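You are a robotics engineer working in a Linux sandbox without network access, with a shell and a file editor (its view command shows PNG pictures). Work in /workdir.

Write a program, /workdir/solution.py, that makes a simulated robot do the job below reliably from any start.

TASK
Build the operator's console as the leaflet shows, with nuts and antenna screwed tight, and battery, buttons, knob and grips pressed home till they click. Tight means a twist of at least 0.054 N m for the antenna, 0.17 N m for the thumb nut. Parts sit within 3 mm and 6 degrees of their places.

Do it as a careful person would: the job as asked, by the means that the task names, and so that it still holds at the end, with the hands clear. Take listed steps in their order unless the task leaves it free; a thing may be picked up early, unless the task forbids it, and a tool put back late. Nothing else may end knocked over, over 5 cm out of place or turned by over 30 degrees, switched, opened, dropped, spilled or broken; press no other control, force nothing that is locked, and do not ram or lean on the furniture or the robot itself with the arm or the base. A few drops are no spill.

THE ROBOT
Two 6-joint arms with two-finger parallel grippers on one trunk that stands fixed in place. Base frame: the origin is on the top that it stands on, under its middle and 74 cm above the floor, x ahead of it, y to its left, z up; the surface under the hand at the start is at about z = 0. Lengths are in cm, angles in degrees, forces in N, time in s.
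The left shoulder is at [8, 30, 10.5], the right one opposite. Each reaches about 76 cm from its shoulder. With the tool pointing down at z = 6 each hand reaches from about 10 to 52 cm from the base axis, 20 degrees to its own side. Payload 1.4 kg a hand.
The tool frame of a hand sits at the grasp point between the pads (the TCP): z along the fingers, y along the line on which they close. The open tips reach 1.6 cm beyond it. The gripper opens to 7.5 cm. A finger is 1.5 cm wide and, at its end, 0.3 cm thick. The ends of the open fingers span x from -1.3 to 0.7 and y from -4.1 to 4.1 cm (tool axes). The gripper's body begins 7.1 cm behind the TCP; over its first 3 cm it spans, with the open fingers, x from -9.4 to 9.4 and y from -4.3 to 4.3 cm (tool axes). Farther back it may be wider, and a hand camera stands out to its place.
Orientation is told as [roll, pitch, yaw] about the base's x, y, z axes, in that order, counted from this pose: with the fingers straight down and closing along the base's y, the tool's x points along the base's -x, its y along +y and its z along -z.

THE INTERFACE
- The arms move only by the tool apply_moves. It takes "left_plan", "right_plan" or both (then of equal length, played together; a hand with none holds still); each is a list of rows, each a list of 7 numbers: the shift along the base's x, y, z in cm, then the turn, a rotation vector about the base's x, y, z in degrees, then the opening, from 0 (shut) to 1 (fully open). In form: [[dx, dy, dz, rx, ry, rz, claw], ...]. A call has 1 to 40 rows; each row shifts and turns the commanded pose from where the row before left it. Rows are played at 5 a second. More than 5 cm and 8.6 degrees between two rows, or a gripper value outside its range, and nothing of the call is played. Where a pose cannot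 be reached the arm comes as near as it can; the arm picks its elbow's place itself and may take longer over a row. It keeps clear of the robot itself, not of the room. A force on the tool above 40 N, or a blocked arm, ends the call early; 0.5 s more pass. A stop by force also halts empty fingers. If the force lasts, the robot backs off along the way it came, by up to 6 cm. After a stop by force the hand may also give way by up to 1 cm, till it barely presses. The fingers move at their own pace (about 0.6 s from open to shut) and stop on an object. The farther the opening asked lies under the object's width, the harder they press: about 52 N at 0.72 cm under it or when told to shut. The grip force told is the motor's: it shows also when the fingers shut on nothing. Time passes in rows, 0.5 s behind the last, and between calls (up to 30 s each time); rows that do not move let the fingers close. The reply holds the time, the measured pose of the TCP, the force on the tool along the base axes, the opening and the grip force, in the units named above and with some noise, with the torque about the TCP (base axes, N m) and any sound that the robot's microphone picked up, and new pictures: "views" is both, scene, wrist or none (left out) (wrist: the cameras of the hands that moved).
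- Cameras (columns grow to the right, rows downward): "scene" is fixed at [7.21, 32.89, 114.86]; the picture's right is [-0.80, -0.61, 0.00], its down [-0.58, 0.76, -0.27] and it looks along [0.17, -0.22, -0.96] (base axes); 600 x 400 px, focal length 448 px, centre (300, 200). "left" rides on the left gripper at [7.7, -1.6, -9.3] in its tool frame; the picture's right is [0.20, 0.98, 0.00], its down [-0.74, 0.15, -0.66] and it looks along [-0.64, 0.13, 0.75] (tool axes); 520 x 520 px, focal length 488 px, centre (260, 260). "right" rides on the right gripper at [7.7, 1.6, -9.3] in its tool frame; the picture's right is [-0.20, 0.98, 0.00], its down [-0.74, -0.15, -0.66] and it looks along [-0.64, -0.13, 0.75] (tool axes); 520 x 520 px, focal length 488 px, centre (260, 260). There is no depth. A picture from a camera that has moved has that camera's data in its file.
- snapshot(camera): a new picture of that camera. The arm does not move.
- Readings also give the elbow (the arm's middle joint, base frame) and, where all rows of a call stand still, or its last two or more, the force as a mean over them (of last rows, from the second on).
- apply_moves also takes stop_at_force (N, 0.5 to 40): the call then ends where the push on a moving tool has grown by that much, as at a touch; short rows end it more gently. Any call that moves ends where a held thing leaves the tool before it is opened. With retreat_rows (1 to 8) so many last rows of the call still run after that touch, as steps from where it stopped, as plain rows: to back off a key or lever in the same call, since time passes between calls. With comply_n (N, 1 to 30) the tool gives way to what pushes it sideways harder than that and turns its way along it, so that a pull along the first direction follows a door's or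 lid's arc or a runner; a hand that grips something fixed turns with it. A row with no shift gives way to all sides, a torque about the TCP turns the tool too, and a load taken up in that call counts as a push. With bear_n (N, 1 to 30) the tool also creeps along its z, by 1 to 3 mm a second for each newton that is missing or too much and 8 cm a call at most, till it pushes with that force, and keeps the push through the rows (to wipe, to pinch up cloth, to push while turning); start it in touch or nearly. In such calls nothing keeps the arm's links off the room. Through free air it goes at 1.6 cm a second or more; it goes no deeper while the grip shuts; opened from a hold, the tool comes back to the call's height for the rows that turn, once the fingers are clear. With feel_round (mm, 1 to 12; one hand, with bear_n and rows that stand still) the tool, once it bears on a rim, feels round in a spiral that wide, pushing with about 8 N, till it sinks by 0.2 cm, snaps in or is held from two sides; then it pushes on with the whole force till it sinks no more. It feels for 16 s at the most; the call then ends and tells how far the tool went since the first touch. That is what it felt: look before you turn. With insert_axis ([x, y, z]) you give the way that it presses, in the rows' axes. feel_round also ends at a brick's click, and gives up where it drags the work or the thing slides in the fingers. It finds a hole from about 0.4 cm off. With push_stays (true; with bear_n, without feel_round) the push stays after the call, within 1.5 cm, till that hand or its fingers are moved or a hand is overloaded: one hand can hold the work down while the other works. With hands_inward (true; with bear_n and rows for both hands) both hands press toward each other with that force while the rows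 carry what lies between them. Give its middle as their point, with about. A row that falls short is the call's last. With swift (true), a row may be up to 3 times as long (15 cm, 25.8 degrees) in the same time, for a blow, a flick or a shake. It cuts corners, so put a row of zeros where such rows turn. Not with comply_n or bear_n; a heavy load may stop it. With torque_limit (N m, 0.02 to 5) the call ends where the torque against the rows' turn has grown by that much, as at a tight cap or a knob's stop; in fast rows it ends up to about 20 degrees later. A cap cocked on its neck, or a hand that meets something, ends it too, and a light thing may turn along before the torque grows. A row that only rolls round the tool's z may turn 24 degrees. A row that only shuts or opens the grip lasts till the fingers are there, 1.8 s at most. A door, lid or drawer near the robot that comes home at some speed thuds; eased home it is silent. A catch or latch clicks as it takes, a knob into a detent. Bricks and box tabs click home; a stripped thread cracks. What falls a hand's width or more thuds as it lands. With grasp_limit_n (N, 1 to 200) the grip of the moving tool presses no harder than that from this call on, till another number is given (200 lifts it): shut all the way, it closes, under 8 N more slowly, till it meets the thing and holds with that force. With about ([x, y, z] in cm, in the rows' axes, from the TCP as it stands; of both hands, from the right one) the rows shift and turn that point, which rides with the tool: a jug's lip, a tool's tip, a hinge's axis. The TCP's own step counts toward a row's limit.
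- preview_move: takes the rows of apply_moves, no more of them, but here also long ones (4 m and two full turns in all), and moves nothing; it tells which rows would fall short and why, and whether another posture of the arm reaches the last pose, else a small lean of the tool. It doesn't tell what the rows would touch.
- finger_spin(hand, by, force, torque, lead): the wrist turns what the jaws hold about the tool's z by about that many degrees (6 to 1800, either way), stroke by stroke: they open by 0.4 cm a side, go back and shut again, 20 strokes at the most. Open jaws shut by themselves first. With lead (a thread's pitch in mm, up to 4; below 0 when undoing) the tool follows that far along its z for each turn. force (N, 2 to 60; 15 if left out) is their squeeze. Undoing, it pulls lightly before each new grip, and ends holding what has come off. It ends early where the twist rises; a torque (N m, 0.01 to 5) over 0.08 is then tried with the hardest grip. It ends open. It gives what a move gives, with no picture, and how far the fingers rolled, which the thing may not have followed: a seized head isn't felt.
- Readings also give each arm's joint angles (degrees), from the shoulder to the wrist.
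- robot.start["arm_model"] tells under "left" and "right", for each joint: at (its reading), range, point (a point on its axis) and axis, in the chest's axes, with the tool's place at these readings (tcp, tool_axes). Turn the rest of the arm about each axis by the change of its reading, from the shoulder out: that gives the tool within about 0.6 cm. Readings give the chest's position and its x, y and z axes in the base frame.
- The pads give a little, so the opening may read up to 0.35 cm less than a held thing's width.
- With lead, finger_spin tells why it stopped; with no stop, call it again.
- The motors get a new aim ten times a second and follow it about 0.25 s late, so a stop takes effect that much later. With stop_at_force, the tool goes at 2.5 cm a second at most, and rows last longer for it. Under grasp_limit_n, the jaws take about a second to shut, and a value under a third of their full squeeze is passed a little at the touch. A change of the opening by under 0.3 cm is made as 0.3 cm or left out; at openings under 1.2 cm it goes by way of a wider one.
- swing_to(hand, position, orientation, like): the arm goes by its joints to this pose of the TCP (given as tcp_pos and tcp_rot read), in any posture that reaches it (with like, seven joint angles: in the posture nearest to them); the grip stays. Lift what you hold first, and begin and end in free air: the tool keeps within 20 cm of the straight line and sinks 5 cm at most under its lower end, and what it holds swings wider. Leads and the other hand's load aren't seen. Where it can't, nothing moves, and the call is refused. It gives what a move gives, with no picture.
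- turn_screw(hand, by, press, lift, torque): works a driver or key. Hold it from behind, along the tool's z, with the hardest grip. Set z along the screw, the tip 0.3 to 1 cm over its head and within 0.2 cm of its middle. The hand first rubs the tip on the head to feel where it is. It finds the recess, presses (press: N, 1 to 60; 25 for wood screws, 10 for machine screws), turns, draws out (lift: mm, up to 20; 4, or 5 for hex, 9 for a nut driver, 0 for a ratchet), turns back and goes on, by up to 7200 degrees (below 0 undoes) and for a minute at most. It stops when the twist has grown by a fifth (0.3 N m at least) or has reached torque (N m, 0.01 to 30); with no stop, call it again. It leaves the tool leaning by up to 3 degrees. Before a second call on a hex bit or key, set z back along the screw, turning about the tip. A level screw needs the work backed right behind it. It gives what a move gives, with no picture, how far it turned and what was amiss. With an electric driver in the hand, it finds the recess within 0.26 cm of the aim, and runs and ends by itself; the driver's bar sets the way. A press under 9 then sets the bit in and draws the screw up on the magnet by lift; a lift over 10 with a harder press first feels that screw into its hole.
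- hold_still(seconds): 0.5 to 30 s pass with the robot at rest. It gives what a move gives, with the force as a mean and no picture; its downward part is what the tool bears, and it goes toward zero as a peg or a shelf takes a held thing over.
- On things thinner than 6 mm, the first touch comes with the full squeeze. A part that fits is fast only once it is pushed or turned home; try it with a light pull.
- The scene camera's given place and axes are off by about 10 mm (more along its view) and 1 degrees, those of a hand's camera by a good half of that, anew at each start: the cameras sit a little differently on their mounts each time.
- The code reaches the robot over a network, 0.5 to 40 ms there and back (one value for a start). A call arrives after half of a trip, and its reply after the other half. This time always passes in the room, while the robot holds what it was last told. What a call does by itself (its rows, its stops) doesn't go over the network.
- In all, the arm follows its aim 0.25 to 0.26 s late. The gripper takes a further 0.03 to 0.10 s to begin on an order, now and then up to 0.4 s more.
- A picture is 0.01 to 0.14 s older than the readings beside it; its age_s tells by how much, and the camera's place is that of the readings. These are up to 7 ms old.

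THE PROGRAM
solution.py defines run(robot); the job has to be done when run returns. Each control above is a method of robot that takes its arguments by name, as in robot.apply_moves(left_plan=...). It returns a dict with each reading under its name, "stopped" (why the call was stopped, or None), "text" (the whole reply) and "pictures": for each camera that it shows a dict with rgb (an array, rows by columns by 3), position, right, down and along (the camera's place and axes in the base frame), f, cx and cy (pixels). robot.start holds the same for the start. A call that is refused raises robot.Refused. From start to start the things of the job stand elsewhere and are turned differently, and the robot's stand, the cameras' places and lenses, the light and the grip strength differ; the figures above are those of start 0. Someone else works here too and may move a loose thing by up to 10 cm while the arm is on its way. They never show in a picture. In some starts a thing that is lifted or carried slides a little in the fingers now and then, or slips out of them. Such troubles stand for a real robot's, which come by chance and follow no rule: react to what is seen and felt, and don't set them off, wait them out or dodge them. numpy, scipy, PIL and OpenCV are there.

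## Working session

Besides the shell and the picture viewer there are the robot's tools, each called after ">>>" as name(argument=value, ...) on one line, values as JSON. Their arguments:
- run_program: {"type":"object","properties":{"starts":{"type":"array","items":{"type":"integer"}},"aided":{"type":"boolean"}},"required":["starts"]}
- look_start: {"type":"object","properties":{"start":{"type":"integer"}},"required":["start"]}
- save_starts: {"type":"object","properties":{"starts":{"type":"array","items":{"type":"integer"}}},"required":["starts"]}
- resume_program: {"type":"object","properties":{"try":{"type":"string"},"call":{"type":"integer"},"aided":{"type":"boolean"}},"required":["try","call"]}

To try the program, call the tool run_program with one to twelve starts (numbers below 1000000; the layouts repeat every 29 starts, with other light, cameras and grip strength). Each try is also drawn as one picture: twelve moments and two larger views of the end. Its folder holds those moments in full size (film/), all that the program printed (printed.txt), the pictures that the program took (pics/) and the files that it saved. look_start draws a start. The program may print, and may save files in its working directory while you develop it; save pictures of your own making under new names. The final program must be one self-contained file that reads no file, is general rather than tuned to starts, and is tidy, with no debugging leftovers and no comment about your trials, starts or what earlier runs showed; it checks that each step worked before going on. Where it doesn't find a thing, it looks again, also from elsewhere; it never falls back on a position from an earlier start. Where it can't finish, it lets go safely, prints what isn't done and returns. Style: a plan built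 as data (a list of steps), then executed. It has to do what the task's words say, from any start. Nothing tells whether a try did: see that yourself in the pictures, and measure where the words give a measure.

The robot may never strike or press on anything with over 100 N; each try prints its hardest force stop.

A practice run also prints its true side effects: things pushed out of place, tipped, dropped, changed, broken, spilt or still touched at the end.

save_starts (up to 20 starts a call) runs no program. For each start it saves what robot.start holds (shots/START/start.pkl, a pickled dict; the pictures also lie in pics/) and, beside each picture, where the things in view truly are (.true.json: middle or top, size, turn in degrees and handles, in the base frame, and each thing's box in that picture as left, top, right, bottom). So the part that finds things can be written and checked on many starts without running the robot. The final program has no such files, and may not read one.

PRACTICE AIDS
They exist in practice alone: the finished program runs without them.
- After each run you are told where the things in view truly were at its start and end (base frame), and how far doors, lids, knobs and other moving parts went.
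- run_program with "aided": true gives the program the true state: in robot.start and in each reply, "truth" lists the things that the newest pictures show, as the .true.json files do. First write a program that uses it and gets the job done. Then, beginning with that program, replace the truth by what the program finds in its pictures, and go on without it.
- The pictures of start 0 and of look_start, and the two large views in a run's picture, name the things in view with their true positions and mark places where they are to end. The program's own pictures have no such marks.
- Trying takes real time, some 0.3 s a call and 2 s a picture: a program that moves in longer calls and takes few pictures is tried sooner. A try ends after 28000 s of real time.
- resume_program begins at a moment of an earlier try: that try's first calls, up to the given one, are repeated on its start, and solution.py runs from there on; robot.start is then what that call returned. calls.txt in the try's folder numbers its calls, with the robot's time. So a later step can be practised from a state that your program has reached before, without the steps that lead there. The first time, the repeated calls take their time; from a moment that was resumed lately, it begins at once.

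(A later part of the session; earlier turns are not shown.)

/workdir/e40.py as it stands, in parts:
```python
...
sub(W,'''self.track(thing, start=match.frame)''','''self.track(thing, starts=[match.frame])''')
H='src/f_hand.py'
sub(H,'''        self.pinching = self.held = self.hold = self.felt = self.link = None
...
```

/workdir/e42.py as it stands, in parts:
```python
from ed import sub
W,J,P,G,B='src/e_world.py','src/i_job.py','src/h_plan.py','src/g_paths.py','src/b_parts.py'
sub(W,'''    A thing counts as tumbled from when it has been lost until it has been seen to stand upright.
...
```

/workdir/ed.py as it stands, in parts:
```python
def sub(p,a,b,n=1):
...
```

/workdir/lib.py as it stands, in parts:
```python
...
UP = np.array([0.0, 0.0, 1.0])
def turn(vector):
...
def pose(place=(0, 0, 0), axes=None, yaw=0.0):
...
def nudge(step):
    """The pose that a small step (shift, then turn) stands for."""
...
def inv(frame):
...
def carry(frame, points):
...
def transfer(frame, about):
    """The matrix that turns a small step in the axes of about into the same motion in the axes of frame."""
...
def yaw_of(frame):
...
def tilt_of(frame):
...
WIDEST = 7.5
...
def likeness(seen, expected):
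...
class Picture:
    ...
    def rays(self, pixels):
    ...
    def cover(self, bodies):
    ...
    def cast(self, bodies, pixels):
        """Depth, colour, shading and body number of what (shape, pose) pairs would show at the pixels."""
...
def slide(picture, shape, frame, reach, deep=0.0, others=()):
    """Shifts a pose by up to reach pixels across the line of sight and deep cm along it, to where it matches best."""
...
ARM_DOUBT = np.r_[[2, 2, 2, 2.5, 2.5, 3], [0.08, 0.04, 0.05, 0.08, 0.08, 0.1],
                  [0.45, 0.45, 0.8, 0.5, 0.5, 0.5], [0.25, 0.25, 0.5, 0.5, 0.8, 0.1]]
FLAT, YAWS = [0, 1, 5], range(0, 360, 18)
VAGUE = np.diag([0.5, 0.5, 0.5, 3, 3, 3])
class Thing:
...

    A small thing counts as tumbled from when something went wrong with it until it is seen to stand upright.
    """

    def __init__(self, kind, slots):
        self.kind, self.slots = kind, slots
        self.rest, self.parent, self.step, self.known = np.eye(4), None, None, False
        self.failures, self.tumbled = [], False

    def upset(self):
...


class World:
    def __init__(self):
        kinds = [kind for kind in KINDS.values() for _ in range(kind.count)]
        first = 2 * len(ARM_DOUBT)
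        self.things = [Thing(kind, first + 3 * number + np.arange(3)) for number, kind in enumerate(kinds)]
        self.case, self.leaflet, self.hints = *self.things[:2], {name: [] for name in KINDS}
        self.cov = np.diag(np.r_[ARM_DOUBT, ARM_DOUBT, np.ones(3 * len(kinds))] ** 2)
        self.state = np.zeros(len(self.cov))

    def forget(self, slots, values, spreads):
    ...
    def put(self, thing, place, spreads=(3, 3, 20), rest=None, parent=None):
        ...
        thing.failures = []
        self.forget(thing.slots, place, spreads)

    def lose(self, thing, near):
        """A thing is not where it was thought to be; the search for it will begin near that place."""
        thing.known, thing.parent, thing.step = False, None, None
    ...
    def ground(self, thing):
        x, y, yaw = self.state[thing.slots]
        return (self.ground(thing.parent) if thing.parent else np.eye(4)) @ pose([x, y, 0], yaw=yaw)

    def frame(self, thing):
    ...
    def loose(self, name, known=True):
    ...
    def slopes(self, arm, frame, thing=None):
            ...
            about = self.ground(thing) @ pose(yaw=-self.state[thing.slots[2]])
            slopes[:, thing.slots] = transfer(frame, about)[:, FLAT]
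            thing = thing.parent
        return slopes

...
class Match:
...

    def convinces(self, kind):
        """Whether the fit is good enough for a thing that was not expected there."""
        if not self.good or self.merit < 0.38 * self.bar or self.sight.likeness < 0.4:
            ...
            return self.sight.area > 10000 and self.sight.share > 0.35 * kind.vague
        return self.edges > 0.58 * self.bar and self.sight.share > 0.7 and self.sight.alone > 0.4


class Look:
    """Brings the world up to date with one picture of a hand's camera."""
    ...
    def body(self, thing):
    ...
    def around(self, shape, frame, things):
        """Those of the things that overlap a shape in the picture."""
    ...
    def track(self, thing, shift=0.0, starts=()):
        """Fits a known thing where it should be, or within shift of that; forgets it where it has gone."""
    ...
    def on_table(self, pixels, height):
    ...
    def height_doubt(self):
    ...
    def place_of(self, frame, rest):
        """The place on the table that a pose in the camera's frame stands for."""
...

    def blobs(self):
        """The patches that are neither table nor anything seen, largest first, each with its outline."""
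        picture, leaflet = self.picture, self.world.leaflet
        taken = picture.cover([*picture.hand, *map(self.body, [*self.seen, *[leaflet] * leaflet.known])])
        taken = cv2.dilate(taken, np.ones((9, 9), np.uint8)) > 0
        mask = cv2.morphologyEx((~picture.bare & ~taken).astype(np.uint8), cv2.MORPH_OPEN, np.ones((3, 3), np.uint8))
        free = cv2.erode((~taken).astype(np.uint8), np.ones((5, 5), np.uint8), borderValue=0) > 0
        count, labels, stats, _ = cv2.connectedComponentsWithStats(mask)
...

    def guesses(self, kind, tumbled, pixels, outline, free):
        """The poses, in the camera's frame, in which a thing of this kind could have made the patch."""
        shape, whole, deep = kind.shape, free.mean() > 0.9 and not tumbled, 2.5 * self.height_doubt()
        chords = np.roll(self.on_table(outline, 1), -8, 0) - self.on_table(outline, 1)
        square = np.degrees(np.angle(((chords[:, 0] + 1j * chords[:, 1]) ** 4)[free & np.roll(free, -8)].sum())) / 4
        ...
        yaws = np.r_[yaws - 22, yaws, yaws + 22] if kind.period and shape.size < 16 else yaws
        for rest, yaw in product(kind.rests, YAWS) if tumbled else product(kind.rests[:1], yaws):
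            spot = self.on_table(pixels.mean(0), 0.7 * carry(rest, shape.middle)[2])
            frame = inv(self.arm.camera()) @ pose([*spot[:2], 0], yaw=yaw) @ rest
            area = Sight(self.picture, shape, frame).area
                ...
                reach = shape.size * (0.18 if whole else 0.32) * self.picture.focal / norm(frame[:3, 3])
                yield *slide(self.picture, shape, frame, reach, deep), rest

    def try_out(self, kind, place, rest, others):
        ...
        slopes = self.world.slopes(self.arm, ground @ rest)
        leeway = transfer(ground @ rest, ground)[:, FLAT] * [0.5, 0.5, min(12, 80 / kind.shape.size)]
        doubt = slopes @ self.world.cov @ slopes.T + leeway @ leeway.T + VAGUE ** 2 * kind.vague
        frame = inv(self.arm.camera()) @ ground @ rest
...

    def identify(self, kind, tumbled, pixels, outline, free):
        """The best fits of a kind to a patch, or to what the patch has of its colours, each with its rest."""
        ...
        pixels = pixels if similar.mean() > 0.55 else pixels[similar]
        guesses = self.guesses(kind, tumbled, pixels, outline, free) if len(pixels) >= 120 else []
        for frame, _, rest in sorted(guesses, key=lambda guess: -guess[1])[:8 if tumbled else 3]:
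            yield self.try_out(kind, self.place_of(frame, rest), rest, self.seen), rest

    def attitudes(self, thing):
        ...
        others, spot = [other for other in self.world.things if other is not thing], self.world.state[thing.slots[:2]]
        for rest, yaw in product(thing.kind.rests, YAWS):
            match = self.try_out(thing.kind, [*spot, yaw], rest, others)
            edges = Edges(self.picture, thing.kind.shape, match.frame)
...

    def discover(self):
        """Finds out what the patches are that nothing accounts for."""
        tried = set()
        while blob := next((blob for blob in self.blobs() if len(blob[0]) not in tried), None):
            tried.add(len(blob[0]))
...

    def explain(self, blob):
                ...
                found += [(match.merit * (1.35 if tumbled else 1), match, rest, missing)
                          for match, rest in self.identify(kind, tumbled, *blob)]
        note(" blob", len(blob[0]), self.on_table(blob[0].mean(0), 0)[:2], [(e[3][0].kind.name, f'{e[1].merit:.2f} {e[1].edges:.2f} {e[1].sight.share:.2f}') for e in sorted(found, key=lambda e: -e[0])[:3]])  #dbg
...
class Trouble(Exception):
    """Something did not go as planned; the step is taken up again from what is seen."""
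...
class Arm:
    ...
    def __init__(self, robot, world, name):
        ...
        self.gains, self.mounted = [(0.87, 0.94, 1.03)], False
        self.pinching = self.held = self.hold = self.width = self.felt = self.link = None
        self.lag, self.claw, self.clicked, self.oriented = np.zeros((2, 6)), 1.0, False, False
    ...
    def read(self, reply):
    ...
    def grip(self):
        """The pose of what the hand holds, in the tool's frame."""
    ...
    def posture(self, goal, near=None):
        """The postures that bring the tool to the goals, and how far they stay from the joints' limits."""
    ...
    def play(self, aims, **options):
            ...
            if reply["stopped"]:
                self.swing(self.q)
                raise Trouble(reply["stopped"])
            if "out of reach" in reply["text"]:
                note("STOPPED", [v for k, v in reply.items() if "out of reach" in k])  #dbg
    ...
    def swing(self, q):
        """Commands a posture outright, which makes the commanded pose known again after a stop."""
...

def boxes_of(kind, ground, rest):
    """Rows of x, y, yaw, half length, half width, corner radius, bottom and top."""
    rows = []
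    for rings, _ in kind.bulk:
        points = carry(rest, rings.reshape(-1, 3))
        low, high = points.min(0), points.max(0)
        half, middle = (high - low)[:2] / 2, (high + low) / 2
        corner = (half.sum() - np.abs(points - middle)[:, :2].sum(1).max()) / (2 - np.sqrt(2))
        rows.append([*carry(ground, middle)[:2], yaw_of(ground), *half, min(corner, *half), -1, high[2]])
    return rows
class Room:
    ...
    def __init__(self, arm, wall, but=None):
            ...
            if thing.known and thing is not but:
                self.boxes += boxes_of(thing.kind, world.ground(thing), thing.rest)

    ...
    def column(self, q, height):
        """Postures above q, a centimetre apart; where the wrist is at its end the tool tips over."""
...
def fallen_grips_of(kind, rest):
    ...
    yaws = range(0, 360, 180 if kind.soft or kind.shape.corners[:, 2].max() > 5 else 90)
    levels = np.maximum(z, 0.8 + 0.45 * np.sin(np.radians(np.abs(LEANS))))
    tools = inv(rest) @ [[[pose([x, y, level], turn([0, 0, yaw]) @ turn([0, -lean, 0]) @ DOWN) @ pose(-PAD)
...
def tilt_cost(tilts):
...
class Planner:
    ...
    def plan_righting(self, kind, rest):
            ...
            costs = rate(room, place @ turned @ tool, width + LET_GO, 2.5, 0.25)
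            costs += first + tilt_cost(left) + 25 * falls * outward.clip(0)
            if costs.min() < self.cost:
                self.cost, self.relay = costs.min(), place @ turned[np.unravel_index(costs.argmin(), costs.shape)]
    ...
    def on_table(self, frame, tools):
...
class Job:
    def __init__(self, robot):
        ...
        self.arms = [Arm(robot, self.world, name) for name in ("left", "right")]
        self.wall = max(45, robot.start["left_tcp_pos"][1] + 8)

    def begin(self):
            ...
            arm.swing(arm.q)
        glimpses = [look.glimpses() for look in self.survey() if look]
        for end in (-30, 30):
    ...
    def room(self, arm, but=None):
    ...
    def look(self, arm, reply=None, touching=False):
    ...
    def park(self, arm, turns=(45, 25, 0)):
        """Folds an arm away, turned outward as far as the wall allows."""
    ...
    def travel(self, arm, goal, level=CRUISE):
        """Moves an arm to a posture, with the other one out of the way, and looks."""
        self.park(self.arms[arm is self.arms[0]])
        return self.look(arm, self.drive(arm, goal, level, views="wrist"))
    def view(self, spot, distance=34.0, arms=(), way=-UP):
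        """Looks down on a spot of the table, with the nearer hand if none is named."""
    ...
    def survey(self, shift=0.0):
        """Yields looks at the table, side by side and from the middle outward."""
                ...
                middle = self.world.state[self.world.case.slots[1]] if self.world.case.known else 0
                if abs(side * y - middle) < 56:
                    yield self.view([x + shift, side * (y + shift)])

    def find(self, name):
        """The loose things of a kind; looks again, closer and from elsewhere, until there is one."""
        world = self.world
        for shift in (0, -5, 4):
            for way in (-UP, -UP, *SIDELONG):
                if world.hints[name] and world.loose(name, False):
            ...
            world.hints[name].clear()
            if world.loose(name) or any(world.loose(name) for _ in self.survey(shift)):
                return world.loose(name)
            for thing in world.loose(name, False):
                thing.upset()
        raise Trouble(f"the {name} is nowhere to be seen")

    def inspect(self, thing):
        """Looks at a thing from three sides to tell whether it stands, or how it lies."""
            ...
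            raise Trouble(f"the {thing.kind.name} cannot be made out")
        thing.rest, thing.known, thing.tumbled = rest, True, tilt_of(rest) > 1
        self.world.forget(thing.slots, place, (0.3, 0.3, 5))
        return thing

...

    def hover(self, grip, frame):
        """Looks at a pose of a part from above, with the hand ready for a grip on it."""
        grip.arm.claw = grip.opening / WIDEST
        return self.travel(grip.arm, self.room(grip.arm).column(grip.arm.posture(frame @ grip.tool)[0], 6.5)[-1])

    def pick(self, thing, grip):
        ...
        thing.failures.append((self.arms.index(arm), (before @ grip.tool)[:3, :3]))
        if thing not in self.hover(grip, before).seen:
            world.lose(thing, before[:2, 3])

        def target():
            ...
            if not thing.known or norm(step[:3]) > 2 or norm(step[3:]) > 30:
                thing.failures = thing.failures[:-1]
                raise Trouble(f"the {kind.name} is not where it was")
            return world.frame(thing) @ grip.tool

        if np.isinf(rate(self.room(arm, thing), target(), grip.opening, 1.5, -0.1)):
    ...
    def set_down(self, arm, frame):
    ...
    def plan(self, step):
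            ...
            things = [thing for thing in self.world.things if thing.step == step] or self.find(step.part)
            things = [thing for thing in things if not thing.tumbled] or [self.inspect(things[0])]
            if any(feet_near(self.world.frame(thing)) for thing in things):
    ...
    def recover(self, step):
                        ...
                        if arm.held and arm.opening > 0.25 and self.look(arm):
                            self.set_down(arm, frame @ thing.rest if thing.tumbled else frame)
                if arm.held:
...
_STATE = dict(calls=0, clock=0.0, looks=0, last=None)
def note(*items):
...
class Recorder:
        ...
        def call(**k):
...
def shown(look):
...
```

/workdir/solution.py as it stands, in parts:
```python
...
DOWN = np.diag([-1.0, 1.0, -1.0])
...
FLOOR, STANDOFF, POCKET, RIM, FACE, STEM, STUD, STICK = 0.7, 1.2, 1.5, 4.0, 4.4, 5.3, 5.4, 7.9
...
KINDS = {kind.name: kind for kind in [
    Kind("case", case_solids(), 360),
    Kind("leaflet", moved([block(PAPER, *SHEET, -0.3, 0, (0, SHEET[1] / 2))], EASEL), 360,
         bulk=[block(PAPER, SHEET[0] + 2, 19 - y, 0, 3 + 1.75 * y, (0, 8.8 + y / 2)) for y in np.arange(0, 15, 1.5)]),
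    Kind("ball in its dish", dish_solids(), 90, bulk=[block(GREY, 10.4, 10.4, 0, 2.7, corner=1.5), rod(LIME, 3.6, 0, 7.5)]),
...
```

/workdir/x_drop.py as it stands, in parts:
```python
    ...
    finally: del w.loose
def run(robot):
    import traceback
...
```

```bash
cd /workdir; cat replay.py | head -40; cat t80.py | head -30; grep -n "def shown" -A22 src/z*.py dev*.py 2>/dev/null | head -40; ls *.py | grep -v "^t[0-9]"; grep -n "^def \|^class " src/a_geom.py; grep -n "def nudge" -A22 src/a_geom.py
```

```text
# replay.py RUN [upto]: feeds a log's pictures through the world model (cwd scratch)
import sys,pickle,json,glob
exec(open('/workdir/lib.py').read())
def entries(run):
    f=open(f'/workdir/runs/{run}/log.pkl','rb')
    while True:
        try: name,k,r=pickle.load(f)
        except EOFError: return
        for p in r['pictures'].values(): p['rgb']=cv2.imdecode(p['png'],1)[:,:,::-1]
        yield name,k,r
def truths(s):
    out=[]
    for f in glob.glob(f'/workdir/shots/{s%29}/pics/*.true.json'):
        d=json.load(open(f));d=d if isinstance(d,list) else d.get('things',d)
        out+=[(t['name'],np.array(t.get('centre') or t.get('middle')),t.get('yaw',0)) for t in d]
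    return out
class R: pass
def replay(run):
    _os.makedirs(run,exist_ok=True);_os.chdir(run)
    global _LOG;_LOG=None
    it=entries(run);r=R();r.start=next(it)[2];job=Job(r);_STATE['calls']=0
    for a in job.arms: job.look(a,r.start)
    for n,(name,k,rep) in enumerate(it,1):
        _STATE['calls']=n
        for a in job.arms:
            if a.name+'_tcp_pos' in rep: a.read(rep)
        for a in job.arms:
            if a.name in rep['pictures']: job.look(a,rep)
    _os.chdir('..');return job
if __name__=='__main__' and sys.argv[0].endswith('replay.py'):
  for run in sys.argv[1:]:
    t0=_tm.process_time();job=replay(run);w=job.world;tr=truths(int(run.split('start')[1]));bad=[]
    for t in w.things:
        c=[norm(p[:2]-w.state[t.slots[:2]]) for n,p,y in tr if n==t.kind.name]
        if t.known and len(c) and min(c)>1.5 and (t.kind.count==1 or len({tuple(p.round()) for n,p,y in tr if n==t.kind.name})==2): bad.append((t.kind.name,round(min(c),1)))
    print(run,'missing',[t.kind.name for t in w.things if not t.known],'off',bad,'cpu',round(_tm.process_time()-t0),[a.mounted for a in job.arms])
# collects the inspections of runs
import pickle,re,sys,numpy as np,cv2
out=[]
for run in sys.argv[1:]:
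    notes=open(f'/workdir/runs/{run}/notes.txt').read().split('\n');looks=[];dumps={};log=[]
    for fn,put in (('looks.pkl',lambda d:dumps.__setitem__(d['call'],d)),('log.pkl',log.append)):
        f=open(f'/workdir/runs/{run}/{fn}','rb')
        while True:
            try: put(pickle.load(f))
            except EOFError: break
    last=None
    for l in notes:
        if ' LOOK ' in l: looks.append(int(l[1:].split()[0]))
        if m:=re.search(r'\] INSPECT ([a-z ]+) \[(.*?)\]',l):
            name,spot=m.group(1),np.array(m.group(2).split(),float)
            if last is not None and np.linalg.norm(spot[:2]-last)<.3: continue
            last=spot[:2];views=[]
            for c in looks[-3:]:
                p=dict(log[c][2]['pictures'][dumps[c]['arm']]);views.append((p,dumps[c]))
            T=[t for c in looks[-3:] for t in log[c][2].get('truth') or [] if t['name']==name and np.linalg.norm(np.array(t['centre'][:2])-spot[:2])<5]
            out.append(dict(run=run,name=name,spot=spot,views=views,tilt=T[0]['tilt'] if T else None))
pickle.dump(out,open('/workdir/tmp/insp.pkl','wb'));print([(e['name'][:4],e['tilt']) for e in out])
build.py
crop.py
dev.py
e40.py
e41.py
e42.py
ed.py
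fake.py
harness.py
insp.py
jt.py
kin.py
ld.py
lib.py
lk.py
lk2.py
mdl.py
mont.py
old_arm.py
old_geom.py
old_vision.py
pv.py
replay.py
rig.py
rp.py
sheet.py
solution.py
tr.py
views.py
wg.py
x_base.py
x_drop.py
x_guard.py
x_run.py
x_survey.py
x_wig.py
22:def turn(vector):
26:def turn_of(matrix):
30:def pose(place=(0, 0, 0), axes=None, yaw=0.0):
37:def nudge(step):
42:def step_of(frame):
46:def inv(frame):
50:def carry(frame, points):
54:def transfer(frame, about):
61:def yaw_of(frame):
65:def tilt_of(frame):
69:def wrap(angle, period=360.0):
73:def norm(vector):
77:def unit(vectors):
85:def stack(colour, outlines, heights, at=(0, 0)):
90:def circle(radius, sides=24):
95:def oblong(length, width, corner=0.0):
104:def block(colour, length, width, z0, z1, at=(0, 0), corner=0.0):
108:def lathe(colour, *profile, at=(0, 0)):
113:def rod(colour, radius, z0, z1, at=(0, 0)):
117:def dome(radius, base, height, start=0):
121:def moved(solids, frame):
125:class Shape:
37:def nudge(step):
38-    """The pose that a small step (shift, then turn) stands for."""
39-    return pose(step[:3], turn(step[3:]))
40-
41-
42-def step_of(frame):
43-    return np.r_[frame[:3, 3], turn_of(frame)]
44-
45-
46-def inv(frame):
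47-    return pose(-frame[:3, :3].T @ frame[:3, 3], frame[:3, :3].T)
48-
49-
50-def carry(frame, points):
51-    return np.asarray(points, float) @ frame[:3, :3].T + frame[:3, 3]
52-
53-
54-def transfer(frame, about):
55-    """The matrix that turns a small step in the axes of about into the same motion in the axes of frame."""
56-    between = inv(frame) @ about
57-    axes = between[:3, :3]
58-    return np.block([[axes, np.radians(np.cross(between[:3, 3], axes.T)).T], [np.zeros((3, 3)), axes]])
59-
```

```bash
cd /workdir; grep -n "def shown" -A26 dev.py | cut -c1-210; grep -n "def checkpoint" -A24 dev.py | cut -c1-200; sed -n 20,36p src/a_geom.py; sed -n 125,156p src/a_geom.py; cat insp.py | head -20 | cut -c1-220
```

```text
def turn(vector):
    return Rotation.from_rotvec(np.radians(vector)).as_matrix()


def turn_of(matrix):
    return np.degrees(Rotation.from_matrix(matrix[:3, :3]).as_rotvec())


def pose(place=(0, 0, 0), axes=None, yaw=0.0):
    result = np.eye(4)
    result[:3, :3] = turn([0, 0, yaw]) if axes is None else axes
    result[:3, 3] = place
    return result


class Shape:
    """The corners, faces and edges of a list of solids."""

    def __init__(self, solids):
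        self.solids = solids
        corners, planes, edges, self.spans = [], [], [], []
        for rings, _ in solids:
            points = rings.reshape(-1, 3)
            first, face = sum(map(len, corners)), sum(map(len, planes))
            hull = ConvexHull(points)
            faces, number = np.unique(hull.equations.round(5) + 0.0, axis=0, return_inverse=True)
            number = number.ravel()
            found = np.vstack([np.c_[np.delete(hull.simplices, k, 1), number, number[hull.neighbors[:, k]]]
                               for k in range(3)])
            found = found[found[:, 2] < found[:, 3]]
            if norm(rings[-1].mean(0) - rings[0].mean(0)) < 0.03:
                found = found[found[:, :2].min(1) >= rings.shape[1]]
            edges.append(found + [first, first, face, face])
            corners.append(points)
            planes.append(faces)
            self.spans.append((first, face, face + len(faces)))
        self.corners, self.edges, planes = np.vstack(corners), np.vstack(edges), np.vstack(planes)
        self.normals, self.offsets = planes[:, :3], -planes[:, 3]
        self.sharp = (self.normals[self.edges[:, 2]] * self.normals[self.edges[:, 3]]).sum(1) < 0.8
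        self.colours = np.array([colour for _, colour in solids], float)
        self.sheens = np.array([SHEENS.get(colour, colour) for _, colour in solids], float)
        self.middle = (self.corners.min(0) + self.corners.max(0)) / 2
        self.size = norm(np.ptp(self.corners, axis=0))

    def resting(self, axes):
        """The pose in which it touches the table with these axes, its middle above the origin."""
        return pose([*-(axes @ self.middle)[:2], -(self.corners @ axes[2]).min()], axes)
import sys,pickle
exec(open('/workdir/lib.py').read())
D=pickle.load(open('/workdir/tmp/insp.pkl','rb'))
class A:
    held=pinching=None;mounted=True;oriented=False;slots=np.arange(24)
    def camera(s): return s.cam
    def mount(s): return s.mnt
class W(World):
    def slopes(s,arm,frame,thing=None):
        S=np.zeros((6,len(s.state)));S[:,:6]=transfer(frame,pose(frame[:3,3]))*(np.array([.15,.15,.3,.5,.5,.5])/ARM_DOUBT[:6]);return S
def looks_of(e):
    for p,x in e['views']:
        a=A();a.cam,a.mnt,a.opening,a.gains=x['camera'],x['mount'],x['opening'],list(x['gain']);w=W()
        me=next(t for t in w.things if t.kind.name==e['name']);w.put(me,e['spot'])
        for n,f,_,_ in x['things']:
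            if n==e['name'] and norm(f[:2,3]-e['spot'][:2])<4: w.put(me,[*carry(f,me.kind.shape.middle)[:2],0])
        yield Look(w,a,{**p,'rgb':cv2.imdecode(p['png'],1)[:,:,::-1]}),me
```

```bash
cd /workdir; cat build.py | cut -c1-200; F=$(grep -l "def shown" *.py src/* 2>/dev/null | grep -v "lib.py\|solution.py"); echo $F; grep -n "def shown" -A24 $F | cut -c1-230; grep -n "def checkpoint" -A22 $F | cut -c1-200
```

```text
import sys,glob,re
src="\n\n".join(open(f).read() for f in sorted(glob.glob('/workdir/src/*.py')))
if sys.argv[1:]==['final']:
    src="".join(l for l in src.splitlines(True) if not l.rstrip().endswith('#dbg'))
    open('/workdir/solution.py','w').write(src)
else:
    lib=src+"\n\n"+open('/workdir/harness.py').read()
    open('/workdir/lib.py','w').write(lib)
    if sys.argv[1:]: open('/workdir/solution.py','w').write(lib+"\n\n"+open(sys.argv[1]).read())
harness.py t23.py t24.py
harness.py:29:def shown(look):
harness.py-30-    P = look.picture; im = (255 * np.clip(P.smooth[:, :, ::-1] / 200, 0, 1) ** 0.7).astype(np.uint8)
harness.py-31-    im = cv2.resize(im, None, fx=2, fy=2, interpolation=cv2.INTER_CUBIC)
harness.py-32-    things = [t for t in look.world.things if t.known and P.frames(*look.body(t))]
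harness.py-33-    hand = P.hand
harness.py-34-    items = [(*look.body(t), look.around(*look.body(t), [o for o in things if o is not t]), (255, 0, 255) if t in look.seen else (0, 0, 255), hand) for t in things]
harness.py-35-    items += [(*b, [], (0, 255, 0), [h for h in hand if h is not b]) for b in hand]
harness.py-36-    for shape, frame, others, colour, P.hand in items:
harness.py-37-        for px in Edges(P, shape, frame, others, most=500).pixels:
harness.py-38-            x, y = np.round((px + .5) * 2 - .5).astype(int); im[y:y + 2, x:x + 2] = colour
harness.py-39-    P.hand = hand
harness.py-40-    _os.makedirs("looks", exist_ok=True); cv2.imwrite(f"looks/{_STATE['calls']:04d}.jpg", im, [1, 88])
harness.py-41-    if _STATE.get("dump") is None: _STATE["dump"] = open("looks.pkl", "wb")
harness.py-42-    w, a = look.world, look.arm
harness.py-43-    _pk.dump(dict(call=_STATE["calls"], arm=a.name, camera=a.camera(), mount=a.mount(), opening=a.opening, gain=list(a.gains), held=a.held and (a.held.kind.name, a.hold, a.felt),
harness.py-44-                  things=[(t.kind.name, w.frame(t), t in look.seen, t.step and t.step.place) for t in w.things if t.known]), _STATE["dump"]); _STATE["dump"].flush()
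harness.py-45-    note("LOOK", look.arm.name, look.arm.tool()[:3, 3], "seen", [t.kind.name for t in look.seen])
harness.py-46-
harness.py-47-def checkpoint(job, index):
harness.py-48-    robot = job.robot; job.robot = None
harness.py-49-    for a in job.arms: a.robot = None; a.reply = None
harness.py-50-    class P(_pk.Pickler):
harness.py-51-        def persistent_id(s, o):
harness.py-52-            if isinstance(o, Kind): return ("kind", o.name)
harness.py-53-            if isinstance(o, Step): return ("step", next(i for i, x in enumerate(PLAN) if x is o))
--
t23.py:3:def shown(look):
t23.py-4-    for t,m in look.seen.items():
t23.py-5-        if m.sight.share>.9 and t.kind.shape.size<9:
t23.py-6-            c=look.picture.project(carry(m.frame,t.kind.shape.middle));r=look.picture.focal/m.frame[2,3]*max(2,t.kind.shape.size*.45)
t23.py-7-            M=np.array([[r/48,0,c[0]-r],[0,r/48,c[1]-r]])
t23.py-8-            im=cv2.warpAffine(look.picture.smooth,M,(96,96),flags=cv2.INTER_CUBIC|cv2.WARP_INVERSE_MAP)
t23.py-9-            im=(255*np.clip(im[:,:,::-1]/200,0,1)**.7).astype(np.uint8);cv2.putText(im,f'{m.edges:.2f} {m.sight.likeness:.2f}',(0,10),0,.38,(0,255,255))
t23.py-10-            crops.setdefault(t.kind.name,[]).append(im)
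t23.py-11-for run in '009_start0 009_start1 009_start3 009_start8 009_start12 009_start20 009_start28'.split(): replay(run)
t23.py-12-rows=[np.hstack((v[::max(1,len(v)//16)]+[v[0]*0]*16)[:16]) for k,v in sorted(crops.items())]
t23.py-13-cv2.imwrite('/workdir/tmp/s.png',np.vstack(rows));print(sorted(crops))
--
t24.py:5:def shown(look):
t24.py-6-    w=look.world
t24.py-7-    S.append((run,_STATE['calls'],look.picture,look.arm.camera(),[(t.kind.name,w.frame(t)) for t in look.seen],look.height_doubt()))
t24.py-8-out=[]
t24.py-9-for run in '009_start0 009_start1 009_start3 009_start8 009_start12 009_start20 009_start28'.split():
t24.py-10-    S=[];job=replay(run);w=job.world;tr=truths(int(run.split('start')[1]))
t24.py-11-    print(run,sorted(set(k for k in KINDS)-{n for n,_,_ in tr}))
t24.py-12-    for _,n,P,cam,seen,hd in S:
t24.py-13-        for name,p,yaw in tr:
t24.py-14-            pass
t24.py-15-    out.append((run,[(n,P.smooth.astype(np.float16),P.focal,P.centre,P.up,P.hand[0][1],cam,seen,hd) for _,n,P,cam,seen,hd in S],[(t.kind.name,w.frame(t)) for t in w.things if t.known],tr))
t24.py-16-pickle.dump(out,open('/workdir/tmp/sights.pkl','wb'))
harness.py:47:def checkpoint(job, index):
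harness.py-48-    robot = job.robot; job.robot = None
harness.py-49-    for a in job.arms: a.robot = None; a.reply = None
harness.py-50-    class P(_pk.Pickler):
harness.py-51-        def persistent_id(s, o):
harness.py-52-            if isinstance(o, Kind): return ("kind", o.name)
harness.py-53-            if isinstance(o, Step): return ("step", next(i for i, x in enumerate(PLAN) if x is o))
harness.py-54-            if isinstance(o, type) and globals().get(o.__name__) is o: return ("class", o.__name__)
harness.py-55-        def reducer_override(s, o):
harness.py-56-            if type(o) in (Job, Arm, World, Thing, Chain): return object.__new__, (type(o),), o.__dict__
harness.py-57-            return NotImplemented
harness.py-58-    with open(f"ck{index:02d}.pkl", "wb") as f: P(f).dump((job, _STATE["calls"]))
harness.py-59-    job.robot = robot
harness.py-60-    for a in job.arms: a.robot = robot
harness.py-61-    note("CHECKPOINT", index, "call", _STATE["calls"])
harness.py-62-def restore(robot, path):
harness.py-63-    class U(_pk.Unpickler):
harness.py-64-        def persistent_load(s, k): return KINDS[k[1]] if k[0] == "kind" else PLAN[k[1]] if k[0] == "step" else globals()[k[1]]
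harness.py-65-    job, calls = U(open(path, "rb")).load()
harness.py-66-    job.robot = Recorder(robot, calls)
harness.py-67-    for a in job.arms: a.robot = job.robot; a.__dict__.setdefault("clicked", False); a.__dict__.setdefault("pinching", None); "gains" in a.__dict__ or a.__dict__.update(gains=[a.gain])
harness.py-68-    for a in job.arms:
harness.py-69-        if "sent" not in a.__dict__: a.read(robot.start); a.swing(a.q); a.lag[:] = a.lag.mean(0)
```

```bash
cd /workdir; python - <<'E'
from ed import sub
# both arms are told their postures anew after a stop
sub('src/f_hand.py','''                self.swing(self.q)
                raise Trouble(reply["stopped"])''','''                self.swing(self.q)
                self.other.swing(self.other.aim)
                raise Trouble(reply["stopped"])''')
sub('src/f_hand.py','self.pinching = self.held = self.hold = self.width = self.felt = self.link = None','self.other = self.pinching = self.held = self.hold = self.width = self.felt = self.link = None')
sub('src/i_job.py','''        self.wall = max(45,''','''        self.arms[0].other, self.arms[1].other = self.arms[::-1]
        self.wall = max(45,''')
sub('src/i_job.py','self.park(self.arms[arm is self.arms[0]])','self.park(arm.other)')
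# a second, lower hover
sub('src/i_job.py','''    def hover(self, grip, frame):
        """Looks at a pose of a part from above, with the hand ready for a grip on it."""
        grip.arm.claw = grip.opening / WIDEST
        return self.travel(grip.arm, self.room(grip.arm).column(grip.arm.posture(frame @ grip.tool)[0], 6.5)[-1])
''','''    def hover(self, grip, frame, rise=6.5):
        """Looks at a pose of a part from above, with the hand ready for a grip on it."""
        grip.arm.claw = grip.opening / WIDEST
        return self.travel(grip.arm, self.room(grip.arm).column(grip.arm.posture(frame @ grip.tool)[0], rise)[-1])
''')
sub('src/i_job.py','''        if thing not in self.hover(grip, before).seen:
            world.lose(thing, before[:2, 3])
''','''        if not any(thing in self.hover(grip, before, rise).seen for rise in (6.5, 4.0) if thing.known):
            world.lose(thing, before[:2, 3])
''')
# righting: what will fall back is laid down with its top inward
sub('src/h_plan.py','''            costs += first + tilt_cost(left) + 25 * falls * outward.clip(0)
''','''            costs += first + tilt_cost(left.clip(90 * falls)) + 15 * falls * (outward + 0.5).clip(0)
''')
# things that rest on others
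sub('src/a_geom.py','''    def resting(self, axes):
        """The pose in which it touches the table with these axes, its middle above the origin."""
        return pose([*-(axes @ self.middle)[:2], -(self.corners @ axes[2]).min()], axes)
''','''    def bottom(self, frame):
        return carry(frame, self.corners)[:, 2].min()

    def resting(self, axes, floor=0.0):
        """The pose in which it touches a floor with these axes, its middle above the origin."""
        return pose([*-(axes @ self.middle)[:2], floor - self.bottom(pose(axes=axes))], axes)
''')
sub('src/h_plan.py','levels = np.maximum(z, 0.8 + 0.45','levels = np.maximum(z, kind.shape.bottom(rest) + 0.8 + 0.45')
sub('src/g_paths.py','''def boxes_of(kind, ground, rest):
    """Rows of x, y, yaw, half length, half width, corner radius, bottom and top."""
    rows = []
    for rings, _ in kind.bulk:
        points = carry(rest, rings.reshape(-1, 3))
''','''def boxes_of(kind, frame, yaw):
    """Rows of x, y, yaw, half length, half width, corner radius, bottom and top."""
    rows, turned = [], pose(yaw=yaw)
    for rings, _ in kind.bulk:
        points = carry(turned.T @ frame, rings.reshape(-1, 3))
''')
sub('src/g_paths.py','rows.append([*carry(ground, middle)[:2], yaw_of(ground), *half','rows.append([*carry(turned, middle)[:2], yaw, *half')
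sub('src/g_paths.py','boxes_of(thing.kind, world.ground(thing), thing.rest)','boxes_of(thing.kind, world.frame(thing), yaw_of(world.ground(thing)))')
E='src/e_world.py'
sub(E,'FLAT, YAWS = [0, 1, 5], range(0, 360, 18)','FLAT, PERCH, YAWS = [0, 1, 5], [2, 3, 4], range(0, 360, 18)')
sub(E,'''    A small thing counts as tumbled''','''    Its perch tells how that place is raised and tilted, which it can be where the thing has fallen onto others.
    A small thing counts as tumbled''')
sub(E,'self.kind, self.slots = kind, slots\n','self.kind, self.slots, self.perch = kind, slots[:3], slots[3:]\n')
sub(E,'first + 3 * number + np.arange(3)','first + 6 * number + np.arange(6)')
sub(E,'np.ones(3 * len(kinds))','np.ones(6 * len(kinds))')
sub(E,'''class World:
''','''def perch_doubt(shape, rest):
    return np.array([0.25 + shape.size / 20, 6, 6]) * (shape.bottom(rest) > 0.1)


class World:
''')
sub(E,'''        self.forget(thing.slots, place, spreads)

''','''        self.forget(thing.slots, place, spreads)
        self.forget(thing.perch, 0, 0 if parent else perch_doubt(thing.kind.shape, thing.rest))

''')
sub(E,'''        x, y, yaw = self.state[thing.slots]
        return (self.ground(thing.parent) if thing.parent else np.eye(4)) @ pose([x, y, 0], yaw=yaw)
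''','''        (x, y, yaw), perch = self.state[thing.slots], self.state[thing.perch]
        return (self.ground(thing.parent) if thing.parent else nudge([0, 0, 0, 0, 0, 0])) @ nudge([x, y, *perch, 0]) @ pose(yaw=yaw)
'''.replace('nudge([0, 0, 0, 0, 0, 0])','np.eye(4)'))
sub(E,'''            slopes[:, thing.slots] = transfer(frame, about)[:, FLAT]
''','''            slopes[:, np.r_[thing.slots, thing.perch]] = transfer(frame, about)[:, FLAT + PERCH]
''')
sub(E,'''    def convinces(self, kind):
        """Whether the fit is good enough for a thing that was not expected there."""''','''    def convinces(self, kind, alone=0.4):
        """Whether the fit is good enough for a thing that was not expected there, with this share of table round it."""''')
sub(E,'self.sight.alone > 0.4','self.sight.alone >= alone')
sub(E,'''    def blobs(self):
        """The patches that are neither table nor anything seen, largest first, each with its outline."""
        picture, leaflet = self.picture, self.world.leaflet
        taken = picture.cover([*picture.hand, *map(self.body, [*self.seen, *[leaflet] * leaflet.known])])
        taken = cv2.dilate(taken, np.ones((9, 9), np.uint8)) > 0
        mask = cv2.morphologyEx((~picture.bare & ~taken).astype(np.uint8), cv2.MORPH_OPEN, np.ones((3, 3), np.uint8))
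''','''    def blobs(self, mask, things):
        """The patches of a mask that are neither hand, leaflet nor one of the things, largest first, with outlines."""
        picture, leaflet = self.picture, self.world.leaflet
        taken = picture.cover([*picture.hand, *map(self.body, [*things, *[leaflet] * leaflet.known])])
        taken = cv2.dilate(taken, np.ones((9, 9), np.uint8)) > 0
        mask = cv2.morphologyEx((mask & ~taken).astype(np.uint8), cv2.MORPH_OPEN, np.ones((3, 3), np.uint8))
''')
sub(E,'''    def guesses(self, kind, tumbled, pixels, outline, free):
        """The poses, in the camera's frame, in which a thing of this kind could have made the patch."""
        shape, whole, deep = kind.shape, free.mean() > 0.9 and not tumbled, 2.5 * self.height_doubt()
''','''    def guesses(self, kind, rests, pixels, outline, free):
        """The poses, in the camera's frame, in which a thing in one of these rests could have made the patch."""
        shape, whole, perch = kind.shape, free.mean() > 0.9 and len(rests) == 1, perch_doubt(kind.shape, rests[0])[0]
        deep, under = 2.5 * self.height_doubt() + perch, self.seen if perch else ()
''')
sub(E,'''        for rest, yaw in product(kind.rests, YAWS) if tumbled else product(kind.rests[:1], yaws):
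            spot = self.on_table(pixels.mean(0), 0.7 * carry(rest, shape.middle)[2])
''','''        for rest, yaw in product(rests, YAWS if len(rests) > 1 and shape.size < 10 else yaws):
            spot = self.on_table(pixels.mean(0), 0.7 * carry(rest, shape.middle)[2] + 0.3 * shape.bottom(rest))
''')
sub(E,'yield *slide(self.picture, shape, frame, reach, deep), rest','yield *slide(self.picture, shape, frame, reach, deep, self.around(shape, frame, under)), rest')
sub(E,'''        leeway = transfer(ground @ rest, ground)[:, FLAT] * [0.5, 0.5, min(12, 80 / kind.shape.size)]
''','''        spreads = [0.5, 0.5, *perch_doubt(kind.shape, rest), min(12, 80 / kind.shape.size)]
        leeway = transfer(ground @ rest, ground @ pose(UP * kind.shape.bottom(rest))) * spreads
''')
sub(E,'def identify(self, kind, tumbled, pixels','def identify(self, kind, rests, pixels')
sub(E,'self.guesses(kind, tumbled, pixels','self.guesses(kind, rests, pixels')
sub(E,'[:8 if tumbled else 3]','[:8 if len(rests) > 1 else 3]')
sub(E,'self.identify(kind, tumbled, *blob)]','self.identify(kind, kind.rests[:None if tumbled else 1], *blob)]')
sub(E,'''        for rest, yaw in product(thing.kind.rests, YAWS):
''','''        for rest, yaw in product(pose(UP * thing.kind.shape.bottom(thing.rest)) @ thing.kind.rests, YAWS):
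''')
sub(E,'''        while blob := next((blob for blob in self.blobs() if len(blob[0]) not in tried), None):''','''        while blob := next((one for one in self.blobs(~self.picture.bare, self.seen) if len(one[0]) not in tried), None):''')
sub(E,'''    def discover(self):
''','''    def seek(self, thing):
        """Looks for a thing that has come to rest on others, where its colours show in place of theirs."""
        picture, kind, camera, found = self.picture, thing.kind, self.arm.camera(), []
        grid = 4 * np.indices(picture.size // 4).T.reshape(-1, 2) + 1.5
        depth, colour, shade, _ = picture.cast([self.body(other) for other in self.seen], grid)
        floors = np.nan_to_num(camera[2, 3] + depth * (picture.rays(grid) @ camera[2, :3]), posinf=0, neginf=0)
        maps = cv2.resize(np.c_[colour * shade, floors].reshape(*picture.size[::-1] // 4, 4), picture.size)
        similar = likeness(picture.smooth[..., None, :], 0.85 * kind.palette).max(-1)
        odd = (similar > likeness(picture.smooth, maps[..., :3]) + 0.1) & (similar > 0.3) & ~picture.bare
        for blob in self.blobs(odd, [other for other in self.seen if other.kind.shape.size < 10]):
            floor = np.quantile(maps[blob[0][:, 1], blob[0][:, 0], 3], 0.25)
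            rests = pose(UP * floor) @ kind.rests
            if kind.shape.size > 10:
                rests = [kind.shape.resting(turn([*tilt, 0]), floor + 0.5) for tilt in product((0, -12, 12), repeat=2)]
            found += self.identify(kind, rests, *blob) if floor > 0.1 or kind.shape.size > 10 else []
        note(" SEEK", kind.name, [f"{m.merit:.2f} {m.edges:.2f} {m.sight.likeness:.2f} {m.sight.share:.2f} t{tilt_of(r):.0f} {(camera @ m.frame)[:3, 3].round(1)}" for m, r in sorted(found, key=lambda e: -e[0].merit)[:2]])  #dbg
        match, rest = max(found, key=lambda entry: entry[0].merit, default=(None, None))
        if match and match.convinces(kind, 0):
            self.world.put(thing, self.place_of(match.frame, rest), (10, 10, 60), rest)
            self.track(thing, starts=[match.frame])

    def discover(self):
''')
J='src/i_job.py'
sub(J,'''        """The loose things of a kind; looks again, closer and from elsewhere, until there is one."""
        world = self.world
        for shift in (0, -5, 4):
''','''        """The loose things of a kind; where one has fallen or none is known it looks again, and from elsewhere."""
        world = self.world

        def missing():
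            return [thing for thing in world.loose(name, False) if thing.tumbled or not world.loose(name)]

        for shift in (0, -5, 4):
''')
sub(J,'''            if world.loose(name) or any(world.loose(name) for _ in self.survey(shift)):
                return world.loose(name)
            for thing in world.loose(name, False):
                thing.upset()
        raise Trouble(f"the {name} is nowhere to be seen")
''','''            looks = self.survey(shift)
            while missing() and (look := next(looks, None)):
                if shift and missing():
                    look.seek(missing()[0])
            for thing in missing():
                thing.upset()
        if not world.loose(name):
            raise Trouble(f"the {name} is nowhere to be seen")
        return world.loose(name)
''')
sub(J,'''                if abs(side * y - middle) < 56:
                    yield self.view([x + shift, side * (y + shift)])
''','''                if abs(side * y - middle) < 56 and (look := self.view([x + shift, side * (y + shift)])):
                    yield look
''')
sub(J,'for look in self.survey() if look]','for look in self.survey()]')
sub(J,'''        thing.rest, thing.known, thing.tumbled = rest, True, tilt_of(rest) > 1
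        self.world.forget(thing.slots, place, (0.3, 0.3, 5))
''','''        failures = thing.failures
        self.world.put(thing, place, (0.3, 0.3, 5), rest)
        thing.failures, thing.tumbled = failures, tilt_of(rest) > 1
''')
sub(J,'or [self.inspect(things[0])]','or [self.inspect(max(things, key=lambda one: one.rest[2, 3]))]')
sub(J,'self.set_down(arm, frame @ thing.rest if thing.tumbled else frame)','self.set_down(arm, frame @ thing.kind.shape.resting(thing.rest[:3, :3]) if thing.tumbled else frame)')
E
./go.sh - > /dev/null
cat > t85.py <<'E'
# t85.py RUN name call... : seek on logged looks
import sys,pickle
exec(open('/workdir/lib.py').read())
class A:
    held=pinching=None;mounted=True;oriented=False;slots=np.arange(24);name='x'
    def camera(s): return s.cam
    def mount(s): return s.mnt
    def tool(s): return s.cam
class W(World):
    def slopes(s,arm,frame,thing=None):
        S=np.zeros((6,len(s.state)));S[:,:6]=transfer(frame,pose(frame[:3,3]))*(np.array([.05,.05,.1,.2,.2,.2])/ARM_DOUBT[:6])
        if thing: S[:,np.r_[thing.slots,thing.perch]]=transfer(frame,s.ground(thing)@pose(yaw=-s.state[thing.slots[2]]))[:,FLAT+PERCH]
        return S
def load(run):
    dumps={};log=[]
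    for fn,put in (('looks.pkl',lambda d:dumps.__setitem__(d['call'],d)),('log.pkl',log.append)):
        f=open(f'/workdir/runs/{run}/{fn}','rb')
        while True:
            try: put(pickle.load(f))
            except EOFError: break
    return dumps,log
def look_of(dumps,log,c,name):
    x=dumps[c];p=log[c][2]['pictures'][x['arm']]
    a=A();a.cam,a.mnt,a.opening,a.gains=x['camera'],x['mount'],x['opening'],list(x['gain']);w=W()
    seen=[]
    for n,f,s,st in x['things']:
        t=next(t for t in w.things if t.kind.name==n and not t.known)
        if n==name and not st: continue
        g=pose([*f[:2,3],0],yaw=yaw_of(f));w.put(t,[*f[:2,3],yaw_of(f)],(.01,.01,.01),inv(g)@f);w.forget(t.perch,0,0)
        if s: seen.append(t)
    L=Look(w,a,{**p,'rgb':cv2.imdecode(p['png'],1)[:,:,::-1]});L.seen={t:None for t in seen}
    return L,next(t for t in w.things if t.kind.name==name and not t.known)
if __name__=='__main__':
  run,name=sys.argv[1:3];dumps,log=load(run)
  for c in [c for c in dumps if int(sys.argv[3])<=c<=int(sys.argv[4])]:
    L,me=look_of(dumps,log,c,name);_STATE['calls']=c;t0=_tm.process_time();L.seek(me)
    if me.known: f=L.world.frame(me);print(c,'FOUND',carry(f,me.kind.shape.middle).round(1),'yaw',round(yaw_of(f)),'tilt',round(tilt_of(f),1),me in L.seen,f'{_tm.process_time()-t0:.1f}s');shown(L)
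E
cd scratch; rm -f n.txt; NOTES=n.txt python ../t85.py 042_start17 "face panel" 198 243;  NOTES=n.txt python ../t85.py 041_start17 "stop button" 89 130; grep SEEK n.txt | grep -v "\[\]" | cut -c1-150 | head -50; cd ..; python tr.py 042_start17 panel 200 205 220 | head -3
```

```text
198 FOUND [44.5  3.3  3.1] yaw -93 tilt 16.5 True 1.8s
200 FOUND [44.5  3.3  3.2] yaw -93 tilt 16.4 True 1.3s
202 FOUND [44.6  3.3  3.2] yaw -93 tilt 16.5 True 1.6s
207 FOUND [44.6  3.3  3.1] yaw -93 tilt 16.0 True 1.9s
209 FOUND [44.5  3.3  3.1] yaw -93 tilt 16.1 True 1.7s
219 FOUND [44.5  3.2  3.2] yaw -93 tilt 16.5 True 1.9s
220 FOUND [44.5  3.3  3.2] yaw -93 tilt 16.7 True 1.9s
222 FOUND [44.5  3.4  3.3] yaw -93 tilt 16.9 True 1.9s
223 FOUND [44.5  3.3  3.3] yaw -93 tilt 16.8 True 2.1s
226 FOUND [44.6  3.3  3.1] yaw -93 tilt 16.7 True 1.6s
227 FOUND [44.6  3.3  3.1] yaw -93 tilt 16.3 True 1.1s
233 FOUND [44.5  3.3  3.2] yaw -93 tilt 16.5 True 1.8s
97 FOUND [ 30.1 -20.1   2. ] yaw 73 tilt 2.6 True 0.7s
101 FOUND [ 30.1 -20.4   2.1] yaw -3 tilt 3.5 True 0.7s
118 FOUND [ 30.2 -20.3   1.9] yaw -35 tilt 0.3 True 0.7s
119 FOUND [ 30.  -20.3   1.9] yaw -15 tilt 3.0 True 0.6s
[94 0s]  SEEK stop button ['0.00 0.21 0.02 1.00 t150 [44.3 17.8  3.1]', '0.00 0.18 0.02 0.99 t150 [44.5 17.4  2.7]']
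[97 0s]  SEEK stop button ['0.46 0.73 0.63 1.00 t0 [ 30.1 -20.    0.8]', '0.46 0.73 0.63 1.00 t0 [ 30.1 -20.    0.8]']
[99 0s]  SEEK stop button ['0.48 0.77 0.63 0.38 t56 [ 29.5 -20.9   1.6]', '0.46 0.78 0.59 0.38 t0 [ 30.2 -20.1   0.6]']
[100 0s]  SEEK stop button ['0.50 0.89 0.57 0.33 t56 [ 29.4 -19.7   1.4]', '0.49 0.86 0.57 0.33 t56 [ 29.1 -20.1   1.2]']
[101 0s]  SEEK stop button ['0.54 0.80 0.68 1.00 t0 [ 30.1 -20.5   0.8]', '0.54 0.79 0.68 1.00 t0 [ 30.2 -20.4   0.8]']
[102 0s]  SEEK stop button ['0.51 0.78 0.66 0.28 t0 [ 30.  -20.3   0.9]', '0.51 0.70 0.75 0.26 t56 [ 30.2 -19.3   1.6]']
[113 0s]  SEEK stop button ['0.00 0.10 0.02 1.00 t165 [43.4 18.   2.8]', '0.00 0.22 0.01 1.00 t137 [44.9 16.9  2.8]']
[115 0s]  SEEK stop button ['0.52 0.88 0.59 0.31 t90 [ 30.2 -21.    2.3]', '0.50 0.90 0.56 0.35 t90 [ 29.8 -21.    2.3]']
[118 0s]  SEEK stop button ['0.60 0.86 0.71 0.72 t0 [ 30.2 -20.3   0.6]', '0.58 0.82 0.71 0.72 t0 [ 30.2 -20.3   0.6]']
[119 0s]  SEEK stop button ['0.62 0.89 0.70 1.00 t0 [ 30.1 -20.3   0.4]', '0.61 0.88 0.70 1.00 t0 [ 30.1 -20.3   0.5]']
[120 0s]  SEEK stop button ['0.33 0.57 0.59 0.28 t0 [ 29.7 -20.1   0.5]', '0.33 0.56 0.59 0.28 t0 [ 29.7 -19.9   0.6]']
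[127 0s]  SEEK stop button ['0.00 0.23 0.02 1.00 t137 [43.7 18.6  2.7]', '0.00 0.18 0.02 1.00 t137 [43.7 18.6  2.7]']
200 apply_moves face pane [45.2, 3.8, 3.2] y-92.0 t16 [0.0, 6.3] 
205 apply_moves face pane [45.2, 3.8, 3.2] y-92.0 t16 [0.0, 6.3] 
220 apply_moves face pane [45.2, 3.8, 3.2] y-92.0 t16 [0.0, 6.3] 
```

```bash
cd /workdir; cat > x_perch.py <<'E'
exec(open('/workdir/x_drop.py').read().split('def run(')[0]) if 0 else None
E
python - <<'E'
head=open('/workdir/x_drop.py').read().split('def run(')[0]
open('/workdir/x_perch.py','w').write(head+'''
def drop(job,step,rng,big=False):
    w=job.world;arm=job.fetch(step);thing=arm.held
    for k in range(40):
        at=[rng.uniform(-8,8),rng.choice([-1,1])*rng.uniform(7,12)] if big else [rng.uniform(-9,9),rng.uniform(-4.5,4.5)]
        if big and k%2: at=[rng.choice([-1,1])*rng.uniform(13,17),rng.uniform(-4,4)]
        lean=0 if big else rng.choice([0,20,40]);b=rng.uniform(-40,40)
        frame=pose(carry(w.ground(w.case),[*at,rng.uniform(8.5,9.5)]))
        tool=pose(frame[:3,3]+UP*2.2,turn([0,0,b])@turn([0,-lean,0])@DOWN)
        q,m=arm.posture(tool)
        if m>3 and job.room(arm).clearance(q[None],job.cloud(arm))[0]>0.8:
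            try: job.travel(arm,q,3);break
            except Trouble as e: note('TROUBLE',e)
    arm.held=None;arm.spread(arm.opening+2.5);arm.play([arm.aim]*4)
    note('TOSSED',step.part,at);w.lose(thing,arm.tool()[:2,3]);job.recover(step);return thing
def run(robot):
    import traceback
    job=Job(Recorder(robot));job.begin();w=job.world
    for name in KINDS:
        if name!='leaflet' and name!='ball in its dish' and not w.loose(name): job.find(name)
    job.survey=lambda shift=0: Job.survey(job,shift) if shift else iter(())
    rng=np.random.default_rng(int(abs(robot.start['left_tcp_pos'][1])*100+robot.start['right_tcp_pos'][2]*1000))
    def guard(f,*a):
        if _STATE['clock']>LAST: return False
        _STATE['limit']=_STATE['clock']+300
        try: return f(*a)
        except Exception as e:
            note('ERROR',repr(e),'' if isinstance(e,Trouble) else traceback.format_exc());_STATE['limit']=1e9;job.recover(PLAN[0])
    def fitted(step,big):
        drop(job,step,rng,big);ok=job.install(step);note('STANDS' if ok else 'LIES');return ok
    def small(name):
        step=Step(name,"case",(0,0),STEM,4.6,"lay");thing=drop(job,step,rng)
        for k in range(3):
            try:
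                arm=job.fetch(step);note('STANDS' if arm.held is thing else 'LIES other');job.recover(step);return
            except (Trouble,job.robot.Refused) as e: note('TROUBLE',str(e));job.recover(step)
        note('LIES')
    def antenna():
        step=Step("antenna","case",(0,0),STEM,4.6,"lay");thing,arm,frame=toss(job,"antenna",rng)
        w.lose(thing,arm.tool()[:2,3]);job.recover(step);stand(job,thing,step)
    mode=rng.integers(3)
    if mode==0:
        guard(fitted,PLAN[rng.choice([0,2,3])],False);guard(fitted,PLAN[4],True);guard(antenna);guard(antenna)
    elif guard(fitted,PLAN[5],True):
        for name in rng.permutation(["thumb nut","antenna","green button","white button","stop button","dial knob","dust boot","ball grip"])[:4]: guard(small,str(name))
    print('cpu',round(_tm.process_time()))
LAST=480
''')
E
python build.py x_perch.py; python -c "import ast;ast.parse(open('solution.py').read())"; python - <<'E'
import pickle,numpy as np
for s in range(29):
    st=pickle.load(open(f'/workdir/shots/{s}/start.pkl','rb'))
    print(s,np.random.default_rng(int(abs(st['left_tcp_pos'][1])*100+st['right_tcp_pos'][2]*1000)).integers(3),end='; ')
E
cd scratch; NOTES=/dev/null timeout 200 python ../t83.py | head -14
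```

```text
0 0; 1 0; 2 1; 3 1; 4 2; 5 0; 6 1; 7 1; 8 0; 9 0; 10 1; 11 1; 12 0; 13 1; 14 1; 15 2; 16 1; 17 1; 18 2; 19 0; 20 1; 21 0; 22 0; 23 0; 24 2; 25 1; 26 1; 27 2; 28 2; (32,-20,52)>8
(46,-40,152)>68 (35,-41,-150)>8
(42,-37,198)>68 (36,-38,120)>8
(16,-26,194)>88 (36,-22,150)>8
(26,-25,109)>8
(30,-46,145)>68 (33,-43,-150)>8
(22,-42,270)>8
(24,-34,353)>8
(47,-27,195)>68 (36,-24,-120)>8
(24,-45,349)>8
(32,-46,224)>8
(41,-30,330)>90 (37,-31,120)>8
(16,-33,165)>88 (37,-33,120)>8
(17,-29,307)>8
```

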